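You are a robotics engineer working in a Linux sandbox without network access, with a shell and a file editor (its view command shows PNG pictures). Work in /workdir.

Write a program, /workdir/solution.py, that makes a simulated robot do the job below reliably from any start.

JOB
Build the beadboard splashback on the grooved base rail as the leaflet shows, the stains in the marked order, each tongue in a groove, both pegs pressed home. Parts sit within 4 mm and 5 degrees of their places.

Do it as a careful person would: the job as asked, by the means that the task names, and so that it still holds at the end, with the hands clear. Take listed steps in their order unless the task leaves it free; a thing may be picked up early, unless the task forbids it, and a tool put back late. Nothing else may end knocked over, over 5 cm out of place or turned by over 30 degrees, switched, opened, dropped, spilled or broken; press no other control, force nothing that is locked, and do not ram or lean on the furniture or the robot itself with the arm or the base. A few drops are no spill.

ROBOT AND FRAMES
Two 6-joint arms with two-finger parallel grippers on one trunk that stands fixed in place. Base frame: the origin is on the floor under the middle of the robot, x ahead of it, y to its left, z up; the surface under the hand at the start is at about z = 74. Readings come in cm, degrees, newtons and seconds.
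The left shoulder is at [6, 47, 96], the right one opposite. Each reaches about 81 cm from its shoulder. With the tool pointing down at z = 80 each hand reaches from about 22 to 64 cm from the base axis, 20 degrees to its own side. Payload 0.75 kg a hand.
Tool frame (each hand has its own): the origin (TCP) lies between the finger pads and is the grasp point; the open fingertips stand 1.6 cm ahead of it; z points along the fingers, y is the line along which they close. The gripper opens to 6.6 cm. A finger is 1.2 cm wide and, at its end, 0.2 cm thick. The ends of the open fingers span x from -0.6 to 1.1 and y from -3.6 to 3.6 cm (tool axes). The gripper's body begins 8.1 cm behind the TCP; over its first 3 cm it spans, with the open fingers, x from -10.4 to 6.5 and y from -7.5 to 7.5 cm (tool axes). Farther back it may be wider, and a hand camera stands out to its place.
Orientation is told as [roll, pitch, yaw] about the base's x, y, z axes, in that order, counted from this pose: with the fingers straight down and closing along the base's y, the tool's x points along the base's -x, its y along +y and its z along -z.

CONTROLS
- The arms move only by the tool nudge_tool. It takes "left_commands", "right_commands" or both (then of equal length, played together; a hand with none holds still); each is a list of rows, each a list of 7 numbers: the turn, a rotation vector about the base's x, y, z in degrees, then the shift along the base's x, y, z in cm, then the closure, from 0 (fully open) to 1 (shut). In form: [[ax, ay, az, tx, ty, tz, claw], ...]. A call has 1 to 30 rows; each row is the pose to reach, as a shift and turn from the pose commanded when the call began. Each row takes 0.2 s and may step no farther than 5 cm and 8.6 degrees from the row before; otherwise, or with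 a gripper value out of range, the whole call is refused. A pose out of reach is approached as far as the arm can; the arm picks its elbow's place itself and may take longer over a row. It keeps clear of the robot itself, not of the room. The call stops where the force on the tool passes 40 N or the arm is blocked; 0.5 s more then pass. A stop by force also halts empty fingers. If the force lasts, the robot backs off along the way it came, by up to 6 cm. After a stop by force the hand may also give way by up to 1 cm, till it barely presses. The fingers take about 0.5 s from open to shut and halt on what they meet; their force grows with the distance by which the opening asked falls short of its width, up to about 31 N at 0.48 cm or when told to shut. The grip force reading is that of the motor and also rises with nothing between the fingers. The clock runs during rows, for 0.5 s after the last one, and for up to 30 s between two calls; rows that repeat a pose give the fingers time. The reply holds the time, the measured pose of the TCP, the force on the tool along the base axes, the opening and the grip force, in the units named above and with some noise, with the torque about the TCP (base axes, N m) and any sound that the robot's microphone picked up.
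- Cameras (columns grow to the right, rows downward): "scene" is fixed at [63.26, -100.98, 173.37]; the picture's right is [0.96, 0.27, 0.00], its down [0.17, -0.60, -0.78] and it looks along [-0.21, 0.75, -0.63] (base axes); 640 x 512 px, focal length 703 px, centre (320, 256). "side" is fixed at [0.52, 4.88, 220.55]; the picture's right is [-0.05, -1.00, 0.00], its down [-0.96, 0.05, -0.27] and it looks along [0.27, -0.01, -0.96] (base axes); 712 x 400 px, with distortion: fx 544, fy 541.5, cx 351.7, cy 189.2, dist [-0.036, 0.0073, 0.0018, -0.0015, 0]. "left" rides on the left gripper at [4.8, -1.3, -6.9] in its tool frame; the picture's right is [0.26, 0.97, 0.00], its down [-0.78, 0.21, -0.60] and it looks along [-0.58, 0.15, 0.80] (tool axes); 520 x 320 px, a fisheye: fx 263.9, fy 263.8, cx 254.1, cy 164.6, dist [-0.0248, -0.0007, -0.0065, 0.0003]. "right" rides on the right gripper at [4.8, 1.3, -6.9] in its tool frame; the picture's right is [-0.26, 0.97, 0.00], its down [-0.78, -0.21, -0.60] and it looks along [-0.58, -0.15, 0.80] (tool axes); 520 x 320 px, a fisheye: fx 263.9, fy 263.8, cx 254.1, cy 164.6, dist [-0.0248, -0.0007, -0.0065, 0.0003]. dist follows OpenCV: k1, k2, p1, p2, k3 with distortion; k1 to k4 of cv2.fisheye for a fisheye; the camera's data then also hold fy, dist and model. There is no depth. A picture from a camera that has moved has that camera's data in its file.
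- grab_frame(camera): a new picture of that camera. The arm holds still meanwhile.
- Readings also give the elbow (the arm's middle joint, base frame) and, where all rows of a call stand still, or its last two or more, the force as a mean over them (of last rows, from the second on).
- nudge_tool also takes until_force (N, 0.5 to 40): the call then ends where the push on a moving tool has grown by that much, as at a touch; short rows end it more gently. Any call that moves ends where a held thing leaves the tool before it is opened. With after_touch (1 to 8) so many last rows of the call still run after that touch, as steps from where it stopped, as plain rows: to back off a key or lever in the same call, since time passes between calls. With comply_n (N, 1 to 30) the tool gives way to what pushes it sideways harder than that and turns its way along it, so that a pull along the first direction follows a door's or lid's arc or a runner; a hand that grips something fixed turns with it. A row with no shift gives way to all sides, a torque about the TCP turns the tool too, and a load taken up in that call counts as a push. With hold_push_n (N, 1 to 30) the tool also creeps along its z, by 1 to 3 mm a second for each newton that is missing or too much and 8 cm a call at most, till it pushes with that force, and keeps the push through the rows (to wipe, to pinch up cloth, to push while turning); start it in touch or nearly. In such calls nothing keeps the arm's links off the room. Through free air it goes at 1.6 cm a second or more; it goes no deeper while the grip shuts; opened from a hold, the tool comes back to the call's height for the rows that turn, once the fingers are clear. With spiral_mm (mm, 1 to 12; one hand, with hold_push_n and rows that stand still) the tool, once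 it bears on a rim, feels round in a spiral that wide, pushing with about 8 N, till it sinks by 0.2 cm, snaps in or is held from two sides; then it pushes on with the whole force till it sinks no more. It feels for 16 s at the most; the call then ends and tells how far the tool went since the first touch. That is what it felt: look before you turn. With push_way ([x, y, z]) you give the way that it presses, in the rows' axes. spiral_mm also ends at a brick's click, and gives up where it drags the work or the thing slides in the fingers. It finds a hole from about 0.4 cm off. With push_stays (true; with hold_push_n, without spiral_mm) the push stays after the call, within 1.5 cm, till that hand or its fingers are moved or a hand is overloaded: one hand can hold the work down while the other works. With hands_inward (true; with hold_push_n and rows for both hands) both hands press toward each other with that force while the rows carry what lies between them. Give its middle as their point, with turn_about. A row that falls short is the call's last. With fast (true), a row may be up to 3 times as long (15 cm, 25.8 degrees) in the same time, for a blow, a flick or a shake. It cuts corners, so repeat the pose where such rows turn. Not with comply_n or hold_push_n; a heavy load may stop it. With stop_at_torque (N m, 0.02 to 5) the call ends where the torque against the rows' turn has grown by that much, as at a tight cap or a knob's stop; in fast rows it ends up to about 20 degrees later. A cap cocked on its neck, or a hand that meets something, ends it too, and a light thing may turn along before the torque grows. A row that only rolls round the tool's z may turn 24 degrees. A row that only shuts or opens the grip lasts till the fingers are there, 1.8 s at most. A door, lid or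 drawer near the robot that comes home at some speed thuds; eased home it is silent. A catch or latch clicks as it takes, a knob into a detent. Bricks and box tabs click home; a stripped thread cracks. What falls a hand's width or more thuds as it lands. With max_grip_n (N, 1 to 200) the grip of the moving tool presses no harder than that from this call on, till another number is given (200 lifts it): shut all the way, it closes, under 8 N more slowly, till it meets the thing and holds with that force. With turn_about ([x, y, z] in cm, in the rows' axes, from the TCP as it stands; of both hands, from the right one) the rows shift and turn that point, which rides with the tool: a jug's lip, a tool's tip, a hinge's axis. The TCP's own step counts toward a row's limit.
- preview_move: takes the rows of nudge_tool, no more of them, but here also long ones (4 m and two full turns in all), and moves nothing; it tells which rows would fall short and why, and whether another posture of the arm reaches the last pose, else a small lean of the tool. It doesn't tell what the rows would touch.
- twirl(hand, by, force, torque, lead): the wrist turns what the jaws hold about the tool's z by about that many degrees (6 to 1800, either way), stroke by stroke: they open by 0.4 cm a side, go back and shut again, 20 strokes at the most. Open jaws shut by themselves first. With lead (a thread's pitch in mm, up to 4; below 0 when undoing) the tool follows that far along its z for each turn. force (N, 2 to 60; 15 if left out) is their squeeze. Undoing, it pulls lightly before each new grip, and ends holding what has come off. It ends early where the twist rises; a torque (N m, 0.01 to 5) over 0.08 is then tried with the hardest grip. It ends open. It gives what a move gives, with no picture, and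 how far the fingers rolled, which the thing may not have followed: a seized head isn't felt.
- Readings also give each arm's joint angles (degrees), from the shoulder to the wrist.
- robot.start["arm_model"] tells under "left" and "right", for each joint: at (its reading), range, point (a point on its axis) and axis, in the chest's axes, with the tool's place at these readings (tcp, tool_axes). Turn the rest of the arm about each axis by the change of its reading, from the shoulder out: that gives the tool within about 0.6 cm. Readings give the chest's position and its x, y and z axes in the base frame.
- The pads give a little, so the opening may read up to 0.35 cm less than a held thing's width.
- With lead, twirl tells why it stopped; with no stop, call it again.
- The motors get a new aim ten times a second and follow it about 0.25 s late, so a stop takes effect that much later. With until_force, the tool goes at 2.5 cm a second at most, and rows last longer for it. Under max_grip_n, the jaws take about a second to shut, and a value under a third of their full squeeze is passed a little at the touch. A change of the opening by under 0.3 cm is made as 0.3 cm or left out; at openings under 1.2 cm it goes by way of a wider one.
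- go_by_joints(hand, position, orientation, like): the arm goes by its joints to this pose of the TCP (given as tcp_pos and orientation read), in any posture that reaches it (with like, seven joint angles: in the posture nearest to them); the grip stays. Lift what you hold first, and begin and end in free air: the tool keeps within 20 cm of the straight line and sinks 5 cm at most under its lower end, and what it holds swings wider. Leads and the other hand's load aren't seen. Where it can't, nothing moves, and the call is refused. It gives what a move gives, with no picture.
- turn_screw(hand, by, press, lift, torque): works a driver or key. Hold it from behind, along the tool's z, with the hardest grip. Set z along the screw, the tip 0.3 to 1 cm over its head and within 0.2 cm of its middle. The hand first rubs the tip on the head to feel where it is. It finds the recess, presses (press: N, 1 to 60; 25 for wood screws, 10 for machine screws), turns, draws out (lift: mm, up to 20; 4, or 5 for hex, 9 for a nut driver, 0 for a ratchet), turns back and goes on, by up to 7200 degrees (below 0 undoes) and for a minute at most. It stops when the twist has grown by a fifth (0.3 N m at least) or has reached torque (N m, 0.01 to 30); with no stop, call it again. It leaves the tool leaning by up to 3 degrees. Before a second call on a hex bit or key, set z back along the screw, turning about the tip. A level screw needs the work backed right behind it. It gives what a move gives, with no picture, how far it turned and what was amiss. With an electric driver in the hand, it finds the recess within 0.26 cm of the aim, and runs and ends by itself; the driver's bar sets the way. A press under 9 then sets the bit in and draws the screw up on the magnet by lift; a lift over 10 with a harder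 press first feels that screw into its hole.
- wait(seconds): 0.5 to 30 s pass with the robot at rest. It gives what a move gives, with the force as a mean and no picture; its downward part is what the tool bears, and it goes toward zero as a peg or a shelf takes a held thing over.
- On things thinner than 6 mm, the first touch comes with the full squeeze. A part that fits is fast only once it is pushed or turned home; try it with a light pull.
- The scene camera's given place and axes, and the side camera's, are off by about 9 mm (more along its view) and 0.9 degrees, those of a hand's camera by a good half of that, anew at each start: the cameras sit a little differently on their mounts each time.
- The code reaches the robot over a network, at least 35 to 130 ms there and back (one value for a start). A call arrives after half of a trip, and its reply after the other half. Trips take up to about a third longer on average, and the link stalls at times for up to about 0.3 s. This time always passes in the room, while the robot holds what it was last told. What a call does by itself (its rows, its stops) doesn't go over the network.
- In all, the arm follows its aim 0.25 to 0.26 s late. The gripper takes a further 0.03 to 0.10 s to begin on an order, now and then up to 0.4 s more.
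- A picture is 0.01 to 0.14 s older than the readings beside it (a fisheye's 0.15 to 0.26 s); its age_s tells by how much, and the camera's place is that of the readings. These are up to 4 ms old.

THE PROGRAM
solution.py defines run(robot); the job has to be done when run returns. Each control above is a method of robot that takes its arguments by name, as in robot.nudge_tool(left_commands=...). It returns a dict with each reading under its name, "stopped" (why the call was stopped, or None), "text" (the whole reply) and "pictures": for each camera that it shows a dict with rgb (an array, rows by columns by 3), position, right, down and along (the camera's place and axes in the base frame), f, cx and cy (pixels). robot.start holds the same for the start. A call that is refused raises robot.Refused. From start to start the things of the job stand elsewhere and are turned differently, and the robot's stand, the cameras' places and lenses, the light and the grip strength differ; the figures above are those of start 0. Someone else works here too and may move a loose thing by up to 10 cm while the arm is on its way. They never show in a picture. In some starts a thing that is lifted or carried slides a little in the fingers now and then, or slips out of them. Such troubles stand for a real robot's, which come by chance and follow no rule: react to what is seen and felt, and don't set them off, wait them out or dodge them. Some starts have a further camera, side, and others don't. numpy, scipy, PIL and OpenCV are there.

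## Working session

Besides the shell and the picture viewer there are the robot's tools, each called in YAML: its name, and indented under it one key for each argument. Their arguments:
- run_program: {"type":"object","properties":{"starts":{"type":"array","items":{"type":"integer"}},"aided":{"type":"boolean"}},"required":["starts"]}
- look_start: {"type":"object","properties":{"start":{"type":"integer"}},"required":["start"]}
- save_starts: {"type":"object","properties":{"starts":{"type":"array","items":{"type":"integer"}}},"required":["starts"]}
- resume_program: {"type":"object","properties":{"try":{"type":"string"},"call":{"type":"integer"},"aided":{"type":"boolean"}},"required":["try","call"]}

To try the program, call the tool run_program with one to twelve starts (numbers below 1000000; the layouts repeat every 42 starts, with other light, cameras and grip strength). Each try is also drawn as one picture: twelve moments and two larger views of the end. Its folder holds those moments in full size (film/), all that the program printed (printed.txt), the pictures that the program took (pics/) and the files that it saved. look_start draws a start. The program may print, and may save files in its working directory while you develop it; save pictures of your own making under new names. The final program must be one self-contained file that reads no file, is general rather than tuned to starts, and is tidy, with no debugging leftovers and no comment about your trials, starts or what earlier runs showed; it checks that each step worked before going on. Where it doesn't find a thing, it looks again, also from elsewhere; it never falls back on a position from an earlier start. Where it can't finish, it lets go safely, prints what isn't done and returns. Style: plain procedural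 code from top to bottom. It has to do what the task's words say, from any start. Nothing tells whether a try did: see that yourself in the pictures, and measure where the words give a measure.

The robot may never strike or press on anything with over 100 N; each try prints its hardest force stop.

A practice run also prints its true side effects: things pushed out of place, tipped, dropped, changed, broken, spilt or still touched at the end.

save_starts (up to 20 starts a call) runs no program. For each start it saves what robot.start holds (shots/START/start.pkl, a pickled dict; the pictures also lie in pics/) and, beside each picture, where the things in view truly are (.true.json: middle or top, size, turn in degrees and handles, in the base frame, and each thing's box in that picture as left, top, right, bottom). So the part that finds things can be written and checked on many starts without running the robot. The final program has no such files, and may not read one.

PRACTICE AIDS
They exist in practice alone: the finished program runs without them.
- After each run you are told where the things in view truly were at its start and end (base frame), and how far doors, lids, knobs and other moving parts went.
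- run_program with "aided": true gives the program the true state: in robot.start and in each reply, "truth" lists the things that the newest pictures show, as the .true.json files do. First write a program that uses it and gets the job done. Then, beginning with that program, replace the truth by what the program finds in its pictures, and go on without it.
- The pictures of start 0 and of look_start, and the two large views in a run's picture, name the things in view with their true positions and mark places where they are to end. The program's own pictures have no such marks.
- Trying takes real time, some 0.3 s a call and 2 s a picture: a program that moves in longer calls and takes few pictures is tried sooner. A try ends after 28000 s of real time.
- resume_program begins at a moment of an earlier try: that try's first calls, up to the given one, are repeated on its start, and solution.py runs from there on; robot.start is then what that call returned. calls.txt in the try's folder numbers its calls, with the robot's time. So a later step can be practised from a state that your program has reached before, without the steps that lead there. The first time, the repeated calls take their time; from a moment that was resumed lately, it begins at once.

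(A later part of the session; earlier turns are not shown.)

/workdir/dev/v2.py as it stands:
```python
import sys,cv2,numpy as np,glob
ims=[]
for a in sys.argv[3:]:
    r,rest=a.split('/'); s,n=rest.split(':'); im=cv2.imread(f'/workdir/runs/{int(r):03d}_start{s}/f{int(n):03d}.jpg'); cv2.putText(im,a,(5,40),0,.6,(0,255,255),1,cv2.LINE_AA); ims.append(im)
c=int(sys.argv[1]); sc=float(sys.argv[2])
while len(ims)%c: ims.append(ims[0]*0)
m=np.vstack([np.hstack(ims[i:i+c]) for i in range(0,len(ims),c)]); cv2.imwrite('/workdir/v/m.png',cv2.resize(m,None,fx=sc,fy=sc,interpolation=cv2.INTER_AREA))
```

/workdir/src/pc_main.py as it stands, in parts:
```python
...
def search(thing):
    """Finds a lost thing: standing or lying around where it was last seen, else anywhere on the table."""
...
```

run_program:
  starts: [66,3,48,83,5,7,12]
  aided: true

```text
start 66: the program ran to its end; ended at 1272 s after 807 calls; force stops 1, the hardest at 45 N; side effects: none; picture: runs/027_start66/film.png
truly, at the start (base frame, cm): bare pine board middle [56.6, 38.1, 82.5], turned -90.0 degrees; honey pine board middle [39.8, -30.5, 82.5], turned -90.0 degrees; bare pine board middle [62.2, -30.5, 82.5], turned -90.0 degrees; honey pine board middle [39.8, 40.5, 82.5], turned -90.0 degrees; walnut pine board middle [51.0, 40.5, 82.5], turned -90.0 degrees; walnut pine board middle [56.6, -32.9, 82.5], turned -90.0 degrees; honey pine board middle [45.4, -32.9, 82.5], turned -90.0 degrees; bare pine board middle [45.4, 38.1, 82.5], turned -90.0 degrees; honey pine board middle [62.2, 40.5, 82.5], turned -90.0 degrees; bare pine board middle [51.0, -30.5, 82.5], turned -90.0 degrees; tongued post middle [36.7, 21.1, 75.3], turned -180.0 degrees; grooved post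 middle [36.7, -15.1, 75.3], turned -14.0 degrees; cap rail middle [46.9, 5.6, 75.1], turned -94.0 degrees; locking peg middle [67.0, 16.1, 74.8], turned -107.0 degrees; locking peg middle [53.3, -12.9, 74.8], turned 177.0 degrees
truly, at the end (base frame, cm): bare pine board middle [56.6, 38.1, 82.5], turned -90.0 degrees; honey pine board middle [39.8, -30.6, 82.5], turned -90.0 degrees; bare pine board middle [62.2, -30.5, 82.5], turned -90.0 degrees; honey pine board middle [39.7, 40.4, 82.5], turned -90.0 degrees; walnut pine board middle [51.0, 40.5, 82.5], turned -90.0 degrees; walnut pine board middle [56.6, -32.9, 82.5], turned -90.0 degrees; honey pine board middle [45.4, -32.9, 82.5], turned -90.0 degrees; bare pine board middle [45.4, 38.1, 82.5], turned -90.0 degrees; honey pine board middle [62.2, 40.5, 82.5], turned -90.0 degrees; bare pine board middle [51.0, -30.5, 82.5], turned -90.0 degrees; tongued post middle [59.5, 27.7, 83.8], turned -90.0 degrees; grooved post middle [59.5, -19.9, 83.8], turned -89.0 degrees; cap rail middle [59.5, 3.9, 92.7], turned -90.0 degrees; locking peg middle [35.3, 29.8, 74.8], turned 1.0 degrees; locking peg middle [40.1, -42.4, 74.8], turned -72.0 degrees
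Not done: left post, board 1, board 2, board 3, board 4, board 5, board 6, board 7, board 8, board 9, board 10, right post, cap, left peg, right peg (the peg cannot be brought in as it is held).
['576s ', '791s the peg misses its hole', '864s ', '872s the peg cannot be brought in as it is held', '872s the peg cannot be brought in as it is held', '957s ', '965s the peg cannot be brought in as it is held', '1028s ', '1037s the peg cannot be brought in as it is held', '1037s the peg cannot be brought in as it is held', '1087s ', '1096s the peg cannot be brought in as it is held', '1167s ', '1176s the peg cannot be brought in as it is held', '1176s the peg cannot be brought in as it is held

start 3: the program ran to its end; ended at 791 s after 372 calls; force stops 0; side effects: none; picture: runs/027_start3/film.png
truly, at the start (base frame, cm): bare pine board middle [46.6, 33.1, 82.5], turned -90.0 degrees; honey pine board middle [29.8, -35.5, 82.5], turned -90.0 degrees; bare pine board middle [52.2, -35.5, 82.5], turned -90.0 degrees; honey pine board middle [29.8, 35.5, 82.5], turned -90.0 degrees; walnut pine board middle [41.0, 35.5, 82.5], turned -90.0 degrees; walnut pine board middle [46.6, -37.9, 82.5], turned -90.0 degrees; honey pine board middle [35.4, -37.9, 82.5], turned -90.0 degrees; bare pine board middle [35.4, 33.1, 82.5], turned -90.0 degrees; honey pine board middle [52.2, 35.5, 82.5], turned -90.0 degrees; bare pine board middle [41.0, -35.5, 82.5], turned -90.0 degrees; tongued post middle [28.9, 17.2, 75.3], turned 169.0 degrees; grooved post middle [28.5, -18.0, 75.3], turned 6.0 degrees; cap rail middle [36.9, 0.2, 75.1], turned -88.0 degrees; locking peg middle [43.7, -3.7, 74.8], turned 0.0 degrees; locking peg middle [56.9,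 4.5, 74.8], turned -141.0 degrees
truly, at the end (base frame, cm): bare pine board middle [46.6, 33.1, 82.5], turned -90.0 degrees; honey pine board middle [29.8, -35.5, 82.5], turned -90.0 degrees; bare pine board middle [52.2, -35.5, 82.5], turned -90.0 degrees; honey pine board middle [29.8, 35.4, 82.5], turned -90.0 degrees; walnut pine board middle [41.0, 35.5, 82.5], turned -90.0 degrees; walnut pine board middle [46.6, -37.9, 82.5], turned -90.0 degrees; honey pine board middle [35.4, -37.9, 82.5], turned -90.0 degrees; bare pine board middle [35.4, 33.1, 82.5], turned -90.0 degrees; honey pine board middle [52.2, 35.5, 82.5], turned -90.0 degrees; bare pine board middle [41.0, -35.5, 82.5], turned -90.0 degrees; tongued post middle [49.5, 22.7, 83.8], turned -90.0 degrees; grooved post middle [49.5, -24.9, 83.8], turned -90.0 degrees; cap rail middle [49.5, -1.0, 92.7], turned -90.0 degrees; locking peg middle [31.5, -9.5, 74.8], turned -146.0 degrees; locking peg middle [36.7, 38.0, 77.8], turned -39.0 degrees
Not done: left post, board 1, board 2, board 3, board 4, board 5, board 6, board 7, board 8, board 9, board 10, right post, cap, left peg, right peg (the peg cannot be brought in as it is held).
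['585s ', '593s the peg cannot be brought in as it is held', '618s ', '626s the peg cannot be brought in as it is held', '626s the peg cannot be brought in as it is held', '654s ', '662s the peg cannot be brought in as it is held', '683s ', '691s the peg cannot be brought in as it is held', '691s the peg cannot be brought in as it is held', '710s ', '717s the peg cannot be brought in as it is held', '739s ', '746s the peg cannot be brought in as it is held', '746s the peg cannot be brought in as

start 48: the program ran to its end; ended at 560 s after 222 calls; force stops 0; side effects: none; picture: runs/027_start48/film.png
truly, at the start (base frame, cm): bare pine board middle [46.6, 33.1, 82.5], turned -90.0 degrees; honey pine board middle [29.8, -35.5, 82.5], turned -90.0 degrees; bare pine board middle [52.2, -35.5, 82.5], turned -90.0 degrees; honey pine board middle [29.8, 35.5, 82.5], turned -90.0 degrees; walnut pine board middle [41.0, 35.5, 82.5], turned -90.0 degrees; walnut pine board middle [46.6, -37.9, 82.5], turned -90.0 degrees; honey pine board middle [35.4, -37.9, 82.5], turned -90.0 degrees; bare pine board middle [35.4, 33.1, 82.5], turned -90.0 degrees; honey pine board middle [52.2, 35.5, 82.5], turned -90.0 degrees; bare pine board middle [41.0, -35.5, 82.5], turned -90.0 degrees; tongued post middle [32.9, 12.3, 75.3], turned -153.0 degrees; grooved post middle [31.9, -20.9, 75.3], turned 15.0 degrees; cap rail middle [60.6, 12.7, 75.1], turned 81.0 degrees; locking peg middle [40.5, 24.9, 74.8], turned -129.0 degrees; locking peg middle [61.8, -20.4, 74.8], turned -160.0 degrees
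truly, at the end (base frame, cm): bare pine board middle [46.6, 33.1, 82.5], turned -90.0 degrees; honey pine board middle [29.8, -35.5, 82.5], turned -90.0 degrees; bare pine board middle [52.2, -35.5, 82.5], turned -90.0 degrees; honey pine board middle [29.8, 35.5, 82.5], turned -90.0 degrees; walnut pine board middle [41.0, 35.5, 82.5], turned -90.0 degrees; walnut pine board middle [46.6, -37.9, 82.5], turned -90.0 degrees; honey pine board middle [35.4, -37.9, 82.5], turned -90.0 degrees; bare pine board middle [35.4, 33.1, 82.5], turned -90.0 degrees; honey pine board middle [52.2, 35.5, 82.5], turned -90.0 degrees; bare pine board middle [41.0, -35.5, 82.5], turned -90.0 degrees; tongued post middle [49.5, 22.7, 83.8], turned -90.0 degrees; grooved post middle [42.8, 8.2, 75.8], turned -43.0 degrees; cap rail middle [36.3, -4.4, 75.1], turned 87.0 degrees; locking peg middle [32.5, 25.5, 74.8], turned -128.0 degrees; locking peg middle [29.2, -27.3, 74.8], turned 150.0 degrees
Not done: left post, board 1, board 2, board 3, board 4, board 5, board 6, board 7, board 8, board 9, board 10, right post, cap, left peg, right peg (the fingers missed the grooved post).
['336s the fingers missed the grooved post', '356s the fingers missed the grooved post', '356s the grooved post cannot be brought in as it is held', '381s the fingers missed the grooved post', '403s the fingers missed the grooved post', '403s the grooved post cannot be brought in as it is held', '433s the fingers missed the grooved post', '459s the fingers missed the grooved post', '459s the grooved post cannot be brought in as it is held', '485s the fingers missed the grooved post', '485s the f

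start 83: the program ran to its end; ended at 1310 s after 673 calls; force stops 2, the hardest at 40 N; side effects: none; picture: runs/027_start83/film.png
truly, at the start (base frame, cm): bare pine board middle [46.6, 43.1, 82.5], turned -90.0 degrees; honey pine board middle [29.8, -25.5, 82.5], turned -90.0 degrees; bare pine board middle [52.2, -25.5, 82.5], turned -90.0 degrees; honey pine board middle [29.8, 45.5, 82.5], turned -90.0 degrees; walnut pine board middle [41.0, 45.5, 82.5], turned -90.0 degrees; walnut pine board middle [46.6, -27.9, 82.5], turned -90.0 degrees; honey pine board middle [35.4, -27.9, 82.5], turned -90.0 degrees; bare pine board middle [35.4, 43.1, 82.5], turned -90.0 degrees; honey pine board middle [52.2, 45.5, 82.5], turned -90.0 degrees; bare pine board middle [41.0, -25.5, 82.5], turned -90.0 degrees; tongued post middle [31.5, 27.9, 75.3], turned -153.0 degrees; grooved post middle [35.4, -8.9, 75.3], turned -12.0 degrees; cap rail middle [61.6, 22.2, 75.1], turned 86.0 degrees; locking peg middle [41.2, 33.8, 74.8], turned 120.0 degrees; locking peg middle [54.6, 17.5, 74.8], turned 17.0 degrees
truly, at the end (base frame, cm): bare pine board middle [46.6, 43.1, 82.5], turned -90.0 degrees; honey pine board middle [29.8, -25.5, 82.5], turned -90.0 degrees; bare pine board middle [52.2, -25.5, 82.5], turned -90.0 degrees; honey pine board middle [29.8, 45.5, 82.5], turned -90.0 degrees; walnut pine board middle [41.0, 45.5, 82.5], turned -90.0 degrees; walnut pine board middle [46.6, -27.9, 82.5], turned -90.0 degrees; honey pine board middle [35.4, -27.9, 82.5], turned -90.0 degrees; bare pine board middle [35.4, 43.1, 82.5], turned -90.0 degrees; honey pine board middle [52.2, 45.5, 82.5], turned -90.0 degrees; bare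 pine board middle [41.0, -25.5, 82.5], turned -90.0 degrees; tongued post middle [49.5, 32.7, 83.8], turned -90.0 degrees; grooved post middle [49.5, -14.9, 83.8], turned -90.0 degrees; cap rail middle [49.5, 9.0, 92.7], turned 90.0 degrees; locking peg middle [49.5, 32.9, 93.1], turned -29.0 degrees; locking peg middle [49.5, -14.9, 93.1], turned -94.0 degrees
The splashback is built.
['495s the fingers missed the peg', '548s no grasp brings the peg to its hole', '624s ', '691s ', '759s ', '839s ', '908s ', '973s ', '1026s no grasp brings the peg to its hole', '1159s no grasp brings the peg to its hole']

start 5: the program ran to its end; ended at 675 s after 360 calls; force stops 0; side effects: none; picture: runs/027_start5/film.png
truly, at the start (base frame, cm): bare pine board middle [51.6, 38.1, 82.5], turned -90.0 degrees; honey pine board middle [34.8, -30.5, 82.5], turned -90.0 degrees; bare pine board middle [57.2, -30.5, 82.5], turned -90.0 degrees; honey pine board middle [34.8, 40.5, 82.5], turned -90.0 degrees; walnut pine board middle [46.0, 40.5, 82.5], turned -90.0 degrees; walnut pine board middle [51.6, -32.9, 82.5], turned -90.0 degrees; honey pine board middle [40.4, -32.9, 82.5], turned -90.0 degrees; bare pine board middle [40.4, 38.1, 82.5], turned -90.0 degrees; honey pine board middle [57.2, 40.5, 82.5], turned -90.0 degrees; bare pine board middle [46.0, -30.5, 82.5], turned -90.0 degrees; tongued post middle [31.7, 22.6, 75.3], turned -171.0 degrees; grooved post middle [32.8, -10.2, 75.3], turned -3.0 degrees; cap rail middle [41.4, 5.9, 75.1], turned -94.0 degrees; locking peg middle [62.3, 13.6, 74.8], turned -26.0 degrees; locking peg middle [60.0, -22.1, 74.8], turned -1.0 degrees
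truly, at the end (base frame, cm): bare pine board middle [51.6, 38.1, 82.5], turned -90.0 degrees; honey pine board middle [34.8, -30.5, 82.5], turned -90.0 degrees; bare pine board middle [57.2, -30.5, 82.5], turned -90.0 degrees; honey pine board middle [34.8, 40.5, 82.5], turned -90.0 degrees; walnut pine board middle [46.0, 40.5, 82.5], turned -90.0 degrees; walnut pine board middle [51.6, -32.9, 82.5], turned -90.0 degrees; honey pine board middle [40.4, -32.9, 82.5], turned -90.0 degrees; bare pine board middle [40.4, 38.1, 82.5], turned -90.0 degrees; honey pine board middle [57.2, 40.5, 82.5], turned -90.0 degrees; bare pine board middle [46.0, -30.5, 82.5], turned -90.0 degrees; tongued post middle [54.5, 27.6, 83.8], turned -90.0 degrees; grooved post middle [54.5, -19.9, 83.8], turned -90.0 degrees; cap rail middle [54.5, 3.8, 92.7], turned -90.0 degrees; locking peg middle [41.5, 26.3, 74.8], turned 168.0 degrees; locking peg middle [30.5, -22.5, 74.8], turned 27.0 degrees
Not done: left post, board 1, board 2, board 3, board 4, board 5, board 6, board 7, board 8, board 9, board 10, right post, cap, left peg, right peg (the peg cannot be brought in as it is held).
['260s the grooved post is no longer where it was', '453s ', '461s the peg cannot be brought in as it is held', '478s ', '486s the peg cannot be brought in as it is held', '486s the peg cannot be brought in as it is held', '518s ', '526s the peg cannot be brought in as it is held', '543s ', '551s the peg cannot be brought in as it is held', '551s the peg cannot be brought in as it is held', '584s ', '592s the peg cannot be brought in as it is held', '610s ', '618s the peg cannot be brought in as

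start 7: the program ran to its end; ended at 1303 s after 743 calls; force stops 1, the hardest at 40 N; side effects: bead peg r on the floor; picture: runs/027_start7/film.png
truly, at the start (base frame, cm): bare pine board middle [51.6, 38.1, 82.5], turned -90.0 degrees; honey pine board middle [34.8, -30.5, 82.5], turned -90.0 degrees; bare pine board middle [57.2, -30.5, 82.5], turned -90.0 degrees; honey pine board middle [34.8, 40.5, 82.5], turned -90.0 degrees; walnut pine board middle [46.0, 40.5, 82.5], turned -90.0 degrees; walnut pine board middle [51.6, -32.9, 82.5], turned -90.0 degrees; honey pine board middle [40.4, -32.9, 82.5], turned -90.0 degrees; bare pine board middle [40.4, 38.1, 82.5], turned -90.0 degrees; honey pine board middle [57.2, 40.5, 82.5], turned -90.0 degrees; bare pine board middle [46.0, -30.5, 82.5], turned -90.0 degrees; tongued post middle [31.8, 23.0, 75.3], turned 177.0 degrees; grooved post middle [31.0, -14.1, 75.3], turned -7.0 degrees; cap rail middle [43.6, 6.1, 75.1], turned -88.0 degrees; locking peg middle [63.6, 17.4, 74.8], turned 144.0 degrees; locking peg middle [36.5, -16.7, 74.8], turned 159.0 degrees
truly, at the end (base frame, cm): bare pine board middle [51.6, 38.1, 82.5], turned -90.0 degrees; honey pine board middle [34.8, -30.5, 82.5], turned -90.0 degrees; bare pine board middle [57.2, -30.5, 82.5], turned -90.0 degrees; honey pine board middle [34.8, 40.5, 82.5], turned -90.0 degrees; walnut pine board middle [46.0, 40.5, 82.5], turned -90.0 degrees; walnut pine board middle [51.6, -32.9, 82.5], turned -90.0 degrees; honey pine board middle [40.4, -32.9, 82.5], turned -90.0 degrees; bare pine board middle [40.4, 38.1, 82.5], turned -90.0 degrees; honey pine board middle [57.2, 40.5, 82.5], turned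 -90.0 degrees; bare pine board middle [46.0, -30.5, 82.5], turned -90.0 degrees; tongued post middle [54.5, 27.7, 83.8], turned -90.0 degrees; grooved post middle [54.5, -19.9, 83.8], turned -90.0 degrees; cap rail middle [54.4, 4.0, 92.7], turned -90.0 degrees; locking peg middle [30.1, 30.4, 74.8], turned 16.0 degrees
Not done: left post, board 1, board 2, board 3, board 4, board 5, board 6, board 7, board 8, board 9, board 10, right post, cap, left peg, right peg (the peg is nowhere to be seen).
['421s ', '584s the peg has turned in the fingers', '637s ', '701s ', '760s ', '768s the peg cannot be brought in as it is held', '814s the peg has turned in the fingers', '814s the peg cannot be brought in as it is held', '887s ', '895s the peg cannot be brought in as it is held', '926s ', '1009s the peg is nowhere to be seen', '1081s the peg is nowhere to be seen', '1152s the peg is nowhere to be seen', '1225s the peg is nowhere to be seen', '1297s the peg is nowhere to be seen', '1297s the pe

start 12: the program ran to its end; ended at 643 s after 375 calls; force stops 1, the hardest at 43 N; side effects: none; picture: runs/027_start12/film.png
truly, at the start (base frame, cm): bare pine board middle [51.6, 43.1, 82.5], turned -90.0 degrees; honey pine board middle [34.8, -25.5, 82.5], turned -90.0 degrees; bare pine board middle [57.2, -25.5, 82.5], turned -90.0 degrees; honey pine board middle [34.8, 45.5, 82.5], turned -90.0 degrees; walnut pine board middle [46.0, 45.5, 82.5], turned -90.0 degrees; walnut pine board middle [51.6, -27.9, 82.5], turned -90.0 degrees; honey pine board middle [40.4, -27.9, 82.5], turned -90.0 degrees; bare pine board middle [40.4, 43.1, 82.5], turned -90.0 degrees; honey pine board middle [57.2, 45.5, 82.5], turned -90.0 degrees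; bare pine board middle [46.0, -25.5, 82.5], turned -90.0 degrees; tongued post middle [31.1, 28.8, 75.3], turned 175.0 degrees; grooved post middle [33.5, -7.1, 75.3], turned 0.0 degrees; cap rail middle [41.0, 7.9, 75.1], turned -87.0 degrees; locking peg middle [48.3, 11.5, 74.8], turned 137.0 degrees; locking peg middle [28.9, -5.3, 74.8], turned 158.0 degrees
truly, at the end (base frame, cm): bare pine board middle [51.6, 43.1, 82.5], turned -90.0 degrees; honey pine board middle [34.8, -25.5, 82.5], turned -90.0 degrees; bare pine board middle [57.2, -25.5, 82.5], turned -90.0 degrees; honey pine board middle [34.8, 45.5, 82.5], turned -90.0 degrees; walnut pine board middle [46.0, 45.5, 82.5], turned -90.0 degrees; walnut pine board middle [51.6, -27.9, 82.5], turned -90.0 degrees; honey pine board middle [40.4, -27.9, 82.5], turned -90.0 degrees; bare pine board middle [40.3, 43.0, 82.5], turned -90.0 degrees; honey pine board middle [57.2, 45.5, 82.5], turned -90.0 degrees; bare pine board middle [46.0, -25.5, 82.5], turned -90.0 degrees; tongued post middle [54.5, 32.7, 83.8], turned -90.0 degrees; grooved post middle [54.5, -14.9, 83.8], turned -90.0 degrees; cap rail middle [54.4, 9.0, 92.7], turned -90.0 degrees; locking peg middle [43.8, 35.5, 75.9], turned -35.0 degrees; locking peg middle [28.9, -5.3, 74.8], turned 158.0 degrees
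Not done: left post, board 1, board 2, board 3, board 4, board 5, board 6, board 7, board 8, board 9, board 10, right post, cap, left peg, right peg (the peg cannot be brought in as it is held).
['369s ', '378s the peg cannot be brought in as it is held', '419s ', '426s the peg cannot be brought in as it is held', '426s the peg cannot be brought in as it is held', '468s ', '476s the peg cannot be brought in as it is held', '497s ', '505s the peg cannot be brought in as it is held', '505s the peg cannot be brought in as it is held', '538s ', '546s the peg cannot be brought in as it is held', '581s ', '589s the peg cannot be brought in as it is held', '589s the peg cannot be brought in as
```

```bash
cd /workdir; cat > dev/t46.py <<'EOF'
import sys,re,glob
for f in sorted(glob.glob(f'/workdir/runs/{sys.argv[1]}_*/log.txt')):
    print(f.split('/')[3]); o=''
    for l in open(f):
        t=l.split('] ',1)[1].strip() if '] ' in l else ''
        if t.startswith('peggrasp'): o+=f' <{t[9:]}>'
        if t.startswith('> start_peg'): print(o); o='  '+l.split()[0]+t.split()[-1][0]; inp=1
        if t.startswith('hole'): o+=' H'+re.sub(r'\s+',' ',t[5:t.index(']')+1])
        if t.startswith('fit peg hand'): m=re.search(r'\[(\d+)\] ([\d.]+) L(\d+)',t); o+=f' f{m[1]}:{m[2][1:]}' if m else ''
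        if t.startswith('steady'): v=re.findall(r'-?\d+\.\d*',t); o+=f' s{(float(v[0])**2+float(v[1])**2)**.5:.2f}/{float(v[-1]):.0f}'
        if t.startswith('follow') and ' s' in o[-12:]: v=re.findall(r'-?\d+\.\d*',t); o+=f' {t[7]}{v[2]}'
        if t.startswith('TRIAL'): o+=' OK'
        if t.startswith('!!') and '_Done' not in t: o+=' !'+t.split('Setback')[-1][5:22]
    print(o)
EOF
python3 dev/t46.py 027 | cut -c1-330
```

```text
027_start12
 <0 0 25>
  [321sl f46:.94 H[-0.06 0.05 -0.03] s0.02/0 F1.2 f49:.96 s0.03/0 T0.33 OK f50:.93 !peg cannot be bro
  [378sl f51:.95 H[-0.04 0.02 -0.04] s0.04/0 F1.16 f54:.93 s0.04/0 T0.3 OK f55:.90 !peg cannot be bro !peg cannot be bro
  [426sl f56:.94 H[-0.04 -0.02 -0.09] s0.04/0 F1.18 f59:.90 s0.05/0 F0.37 OK f60:.89 !peg cannot be bro
  [476sl f61:.91 H[ 0.07 -0.03 -0.15] s0.01/0 F0.35 OK f64:.89 !peg cannot be bro !peg cannot be bro
  [505sl f65:.93 H[ 0. -0.08 -0.06] s0.20/0 T0.3 OK f68:.95 !peg cannot be bro
  [546sl f69:.96 H[-0.05 0.01 -0.06] s0.04/0 F1.27 f72:.96 s0.02/0 T0.3 OK f73:.96 !peg cannot be bro !peg cannot be bro
  [589sl f74:.94 H[-0.01 -0.03 -0.06] s0.02/0 T0.1 OK f77:.94 !peg cannot be bro !ild GiveUp the pe !peg cannot be bro
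027_start3
 <0 0 -10> <0 0 20> <0 0 25>
  [554sl f58:.93 f59:.98 H[-0.04 -0.09 -0.03] s0.01/0 T0.29 OK f62:.98 !peg cannot be bro
  [593sl f63:.97 H[-0.03 -0.11 -0.06] s0.02/0 T0.26 OK f66:.95 !peg cannot be bro !peg cannot be bro
  [626sl f67:.94 H[-0.04 -0.09 -0.03] s0.04/0 T0.25 OK f70:.95 !peg cannot be bro
  [662sl f71:.95 H[-0.05 -0.12 -0.04] s0.02/0 T0.27 OK f74:.97 !peg cannot be bro !peg cannot be bro
  [691sl f75:.96 H[-0.05 -0.12 -0.04] s0.03/0 T0.29 OK f78:.90 !peg cannot be bro
  [717sl f79:.93 H[-0.03 -0.11 -0.06] s0.05/0 T0.3 OK f82:.93 !peg cannot be bro !peg cannot be bro
  [746sl f83:.97 H[-0.05 -0.12 -0.04] s0.04/0 T0.23 OK f86:.94 !peg cannot be bro !ild GiveUp the pe !peg cannot be bro
027_start48
 <0 0 10> <0 6 20> !fingers missed th !fingers missed th !grooved post cann !fingers missed th !fingers missed th !grooved post cann !fingers missed th !fingers missed th !grooved post cann !fingers missed th !ild GiveUp the fi !grooved post cann !arm did not get w
027_start5
 <90 0 -20> <30 0 -20> !grooved post is n <0 0 25>
  [426sl f52:.90 H[-0.08 0.05 -0.07] s0.03/0 F0.41 OK f55:.81 !peg cannot be bro
  [461sl f56:.89 H[-0.03 -0.02 -0.08] s0.03/0 F0.37 OK f59:.92 !peg cannot be bro !peg cannot be bro
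  [486sl f60:.86 H[-0.02 -0.04 -0.07] s0.18/0 F0.41 OK f63:.83 !peg cannot be bro
  [526sl f64:.82 H[-0. -0.01 -0.02] s0.03/0 F0.37 OK f67:.84 !peg cannot be bro !peg cannot be bro
  [551sl f68:.84 H[ 0.01 -0.04 -0.03] s0.22/1 T0.34 OK f71:.88 !peg cannot be bro
  [592sl f72:.82 H[-0.01 -0.03 -0.05] s0.04/0 F0.44 OK f75:.81 !peg cannot be bro !peg cannot be bro
  [618sl f76:.80 H[ 0.03 -0.06 -0.02] s0.18/0 F0.47 OK f79:.85 !peg cannot be bro !ild GiveUp the pe !peg cannot be bro
027_start66
 <15 6 -10> <0 0 20> <0 0 25>
  [542sl f69:.95 H[ 0.08 -0.12 -0.03] s0.09/0 T0.24 OK f72:.92 <0 0 20> <0 10 10>
  [645sr f77:.96 H[ 0.02 0.02 -0. ] s0.03/1 F1.21 f80:.94 s0.03/0 F1.5 f81:.92 s0.04/0 F1.46 f82:.96 s0.09/0 F1.32 f83:.96 s0.02/0 F1.39 f84:.94 s0.04/0 F1.21 f85:.94 s0.17/0 F1.38 f86:.96 s0.12/1 F1.61 f87:.96 s0.04/1 F1.31 f88:.95 !peg misses its ho
  [791sr f89:.93 H[ 0.11 -0.08 -0.01] s0.03/0 F1.12 f92:.91 s0.09/1 F1.04 f93:.92 s0.03/0 F1.24 f94:.89 s0.02/0 T0.28 OK f95:.94 !peg cannot be bro !peg cannot be bro
  [872sr f96:.95 H[ 0.07 -0.06 -0.02] s0.17/0 F1.28 f99:.95 s0.22/0 F1.11 f100:.96 s0.01/0 F1.34 f101:.96 s0.04/0 T0.26 OK f102:.98 !peg cannot be bro
  [965sr f103:.96 H[ 0.07 -0.06 -0.02] s0.17/0 F1.28 f106:.96 s0.04/0 F1.2 f107:.94 s0.04/0 F1.26 f108:.98 s0.05/0 T0.35 OK f109:.97 !peg cannot be bro !peg cannot be bro
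  [1037sr f110:.95 H[ 0.09 -0.07 -0. ] s0.04/0 F1.13 f113:.95 s0.17/0 T0.31 OK f114:.98 !peg cannot be bro
  [1096sr f115:.94 H[ 0.1 -0.09 -0.04] s0.23/0 F1.15 f118:.92 s0.03/0 F1.25 f119:.95 s0.04/0 F1.09 f120:.94 s0.03/0 F0.42 OK f121:.95 !peg cannot be bro !peg cannot be bro
  [1176sr f122:.94 H[ 0.05 -0.04 -0.03] s0.04/0 F1.21 f125:.98 s0.07/0 F1.17 f126:.96 s0.03/0 F1.2 f127:.99 s0.13/0 F0.35 OK f128:.99 !peg cannot be bro !ild GiveUp the pe !peg cannot be bro
027_start7
 <90 0 -20> <0 0 40>
  [389sl f43:.94 H[-0.23 -0.13 -0. ] s0.03/0 T0.23 OK f46:.90 <0 0 25>
  [456sr f49:.96 H[ 0.01 -0.17 0.03] s0.03/0 F1.3 f52:.94 s0.03/0 F1.16 f53:.88 s0.03/0 F1.24 f54:.95 s0.03/0 F1.12 f55:.94 s0.12/1 F1.13 f56:.73 f57:.55 f58:.52 f59:.36 f60:.53 f61:.43 f62:.41 f63:.39 f64:.33 s0.01/0 F1.12 f65:.97 s0.09/0 F1.1 f66:.56 f67:.57 f68:.74 f69:.36 f70:.78 f71:.34 f72:.56 f73:.32 f74:.32 !peg has turn
  [584sr f75:.73 f76:.85 f77:.84 H[-0.11 -0.06 0.05] s0.04/0 F1.23 f80:.83 s0.02/1 F0.37 OK f81:.84 <0 0 25>
  [672sl f85:.94 H[-0.03 -0.18 -0.03] s0.04/0 F1.12 f88:.92 s0.04/0 T0.2 OK f89:.91 <0 0 25>
  [735sr f93:.93 H[-0.03 -0.12 0.01] s0.02/0 T0.18 OK f96:.86 !peg cannot be bro
  [768sr f97:.93 H[ 0.06 -0.17 0.04] s0.03/0 F0.95 f100:.90 s0.13/0 F0.99 f101:.62 f102:.60 f103:.84 !peg has turned in !peg cannot be bro
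  [814sr f104:.85 f105:.84 H[ 0.05 0.03 -0. ] s0.01/0 F1.08 f108:.84 s0.02/0 F0.98 f109:.87 s0.07/0 T0.19 OK f110:.96 !peg cannot be bro
  [895sr f111:.96 H[-0.01 -0.08 0.06] s0.05/0 F1.12 f114:.00 s0.01/0 T0.29 OK f115:.94 !peg is nowhere to !peg is nowhere to !peg is nowhere to !peg is nowhere to !peg is nowhere to !ild GiveUp the pe
027_start83
 <90 0 -10> <0 0 40> !fingers missed th <0 0 10> !rasp brings the p <0 0 25>
  [587sl f64:.95 H[-0.01 -0.04 -0.03] s0.04/0 F1.09 f67:.96 s0.05/0 F0.36 OK f68:.94 <0 0 25>
  [660sr f71:.97 H[ 0. -0.05 -0.04] s0.03/0 F1.24 f74:.83 s0.04/0 F0.38 OK f75:.75 f76:.62 f77:.79 f78:.53 f79:.60 f80:.42 f81:.58 f82:.52 f83:.46 <0 0 25>
  [729sl f86:.98 H[-0.01 -0.04 -0.03] s0.06/0 T0.3 OK f89:.96 <0 0 25>
  [795sr f93:.79 f94:.69 f95:.53 f96:.47 f97:.60 f98:.47 f99:.46 f100:.53 f101:.45 H[ 0.04 -0.07 0. ] s0.02/0 F1.26 f104:.75 f105:.52 f106:.76 f107:.47 f108:.52 f109:.41 f110:.43 f111:.41 f112:.50 s0.01/0 F0.4 OK f113:.95 <0 0 25>
  [877sl f116:.92 H[-0.03 -0.07 -0.04] s0.08/0 T0.3 OK f119:.93 <0 0 25>
  [944sr f122:.76 f123:.65 f124:.53 f125:.54 f126:.55 f127:.49 f128:.52 f129:.52 f130:.45 H[ 0.02 -0.13 -0.03] s0.02/0 F1.3 f133:.79 f134:.71 f135:.77 f136:.52 f137:.55 f138:.48 f139:.54 f140:.40 f141:.56 s0.03/0 F0.4 OK f142:.66 f143:.56 f144:.65 f145:.50 f146:.58 f147:.39 f148:.67 f149:.28 f150:.44 <0 0 -10> !rasp brings the p
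  [1064sl f158:.96 H[ 0.04 -0.08 -0.03] s0.07/0 T0.19 <0 6 -10> !rasp brings the p <0 0 20>
  [1202sr f166:.74 f167:.79 f168:.56 f169:.53 f170:.61 f171:.54 f172:.57 f173:.33 f174:.44 f175:.91 H[ 0.22 -0.16 0. ] s0.04/0 F1.34 f178:.91 s0.05/0 F1.21 f179:.92 s0.04/0 F1.35 f180:.92 s0.01/1 F0.41
```

```bash
cd /workdir; for s in 12 3 5 66 7 83; do grep -A8 "peggrasp" runs/027_start$s/log.txt | grep -A1 -B1 "> start_peg" | grep -v "^--" | grep -v "> start" | sed 's/^[^]]*\] *//' | tr '\n' ' ' | sed 's/shut/\n shut/g' | cut -c1-170; done; python3 dev/v2.py 2 0.9 27/66:77 27/66:79 27/66:80 27/12:46 27/83:93 27/7:56
```

```text
 shut [-0.2  -0.1   0.32 -0.18  0.11 -0.3 ] [1.4] fit peg hand [46] 0.94 L62 [ 0.12  0.35 -0.19  0.06 -0.6   0.13] 

 shut [ 0.07  0.08  0.26  0.09 -0.27 -0.  ] [1.44] fit peg hand [58] 0.93 L63 [ 0.06  0.07 -0.04 -7.81 -0.23  0.3 ] 

 shut [ 0.08 -0.14  0.22  0.04 -0.08 -0.15] [1.45] fit peg hand [52] 0.90 L61 [ 0.1   0.3   0.2   0.32 -0.5   0.48] 

 shut [ 0.11 -0.2   0.28 -0.11 -0.36 -0.2 ] [1.45] fit peg hand [69] 0.95 L61 [ 0.09 -0.03 -0.11 -1.23 -0.34  0.34] 
 shut [ 0.15  0.16  0.24 -0.2  -0.2  -0.07] [1.45] fit peg hand [77] 0.96 L60 [-0.1   0.2  -0.01 -0.34  0.26 -0.11] 

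 shut [ 0.27  0.29  0.27  0.19  0.05 -0.02] [1.43] fit peg hand [43] 0.94 L66 [ 0.07  0.09 -0.45  2.61  0.57 -0.13] 
 shut [-0.05  0.28  0.39 -0.16  0.01  0.41] [1.46] fit peg hand [49] 0.96 L58 [-0.06  0.07  0.03  0.37  0.06 -0.17] 
 shut [-0.1  -0.11  0.3   0.41 -0.25  0.24] [1.85] fit peg hand [85] 0.94 L56 [ 0.1  -0.07  0.04 -1.19 -0.58  0.38] 
 shut [-0.05  0.25  0.31 -0.14  0.08  0.26] [1.43] fit peg hand [93] 0.93 L64 [-0.09  0.24 -0.02  1.79 -0.08 -0.07] 

 shut [ 0.25  0.18  0.36 -0.18 -0.05 -0.06] [1.45] fit peg hand [64] 0.95 L62 [ 0.02 -0.07 -0.02  0.61 -0.18  0.41] 
 shut [ 0.23 -0.18  0.32 -0.08  0.07  0.04] [1.43] fit peg hand [71] 0.97 L62 [-0.02 -0.07 -0.4  -1.59  0.03 -0.09] 
 shut [ 0.24 -0.09  0.43  0.07  0.18 -0.05] [1.43] fit peg hand [86] 0.98 L67 [ 0.03  0.03 -0.03 -1.97  0.12  0.26] 
 shut [-0.11  0.25  0.38  0.01 -0.44  0.22] [1.45] fit peg hand [93] 0.79 L58 [-0.03 -0.16  0.14 -1.46  0.23 -0.13] 
 shut [ 0.13 -0.09  0.37 -0.05  0.1  -0.04] [1.45] fit peg hand [116] 0.92 L69 [ 0.04 -0.02 -0.02  0.78 -0.42  0.54] 
 shut [-0.04  0.25  0.38 -0.22 -0.5  -0.01] [1.45] fit peg hand [122] 0.76 L59 [-0.04 -0.17  0.15 -0.93  0.31 -0.13] 
 shut [0.03 0.28 0.31 0.13 0.25 0.34] [1.45] fit peg hand [158] 0.96 L67 [ 0.04  0.11 -0.18  2.13 -0.71  0.49] 
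 shut [-0.22  0.05  0.22  0.1  -0.28  0.22] [1.43] fit peg hand [166] 0.74 L64 [-0.01 -0.05  0.1  -1.95 -0.49  0.2 ] 
```

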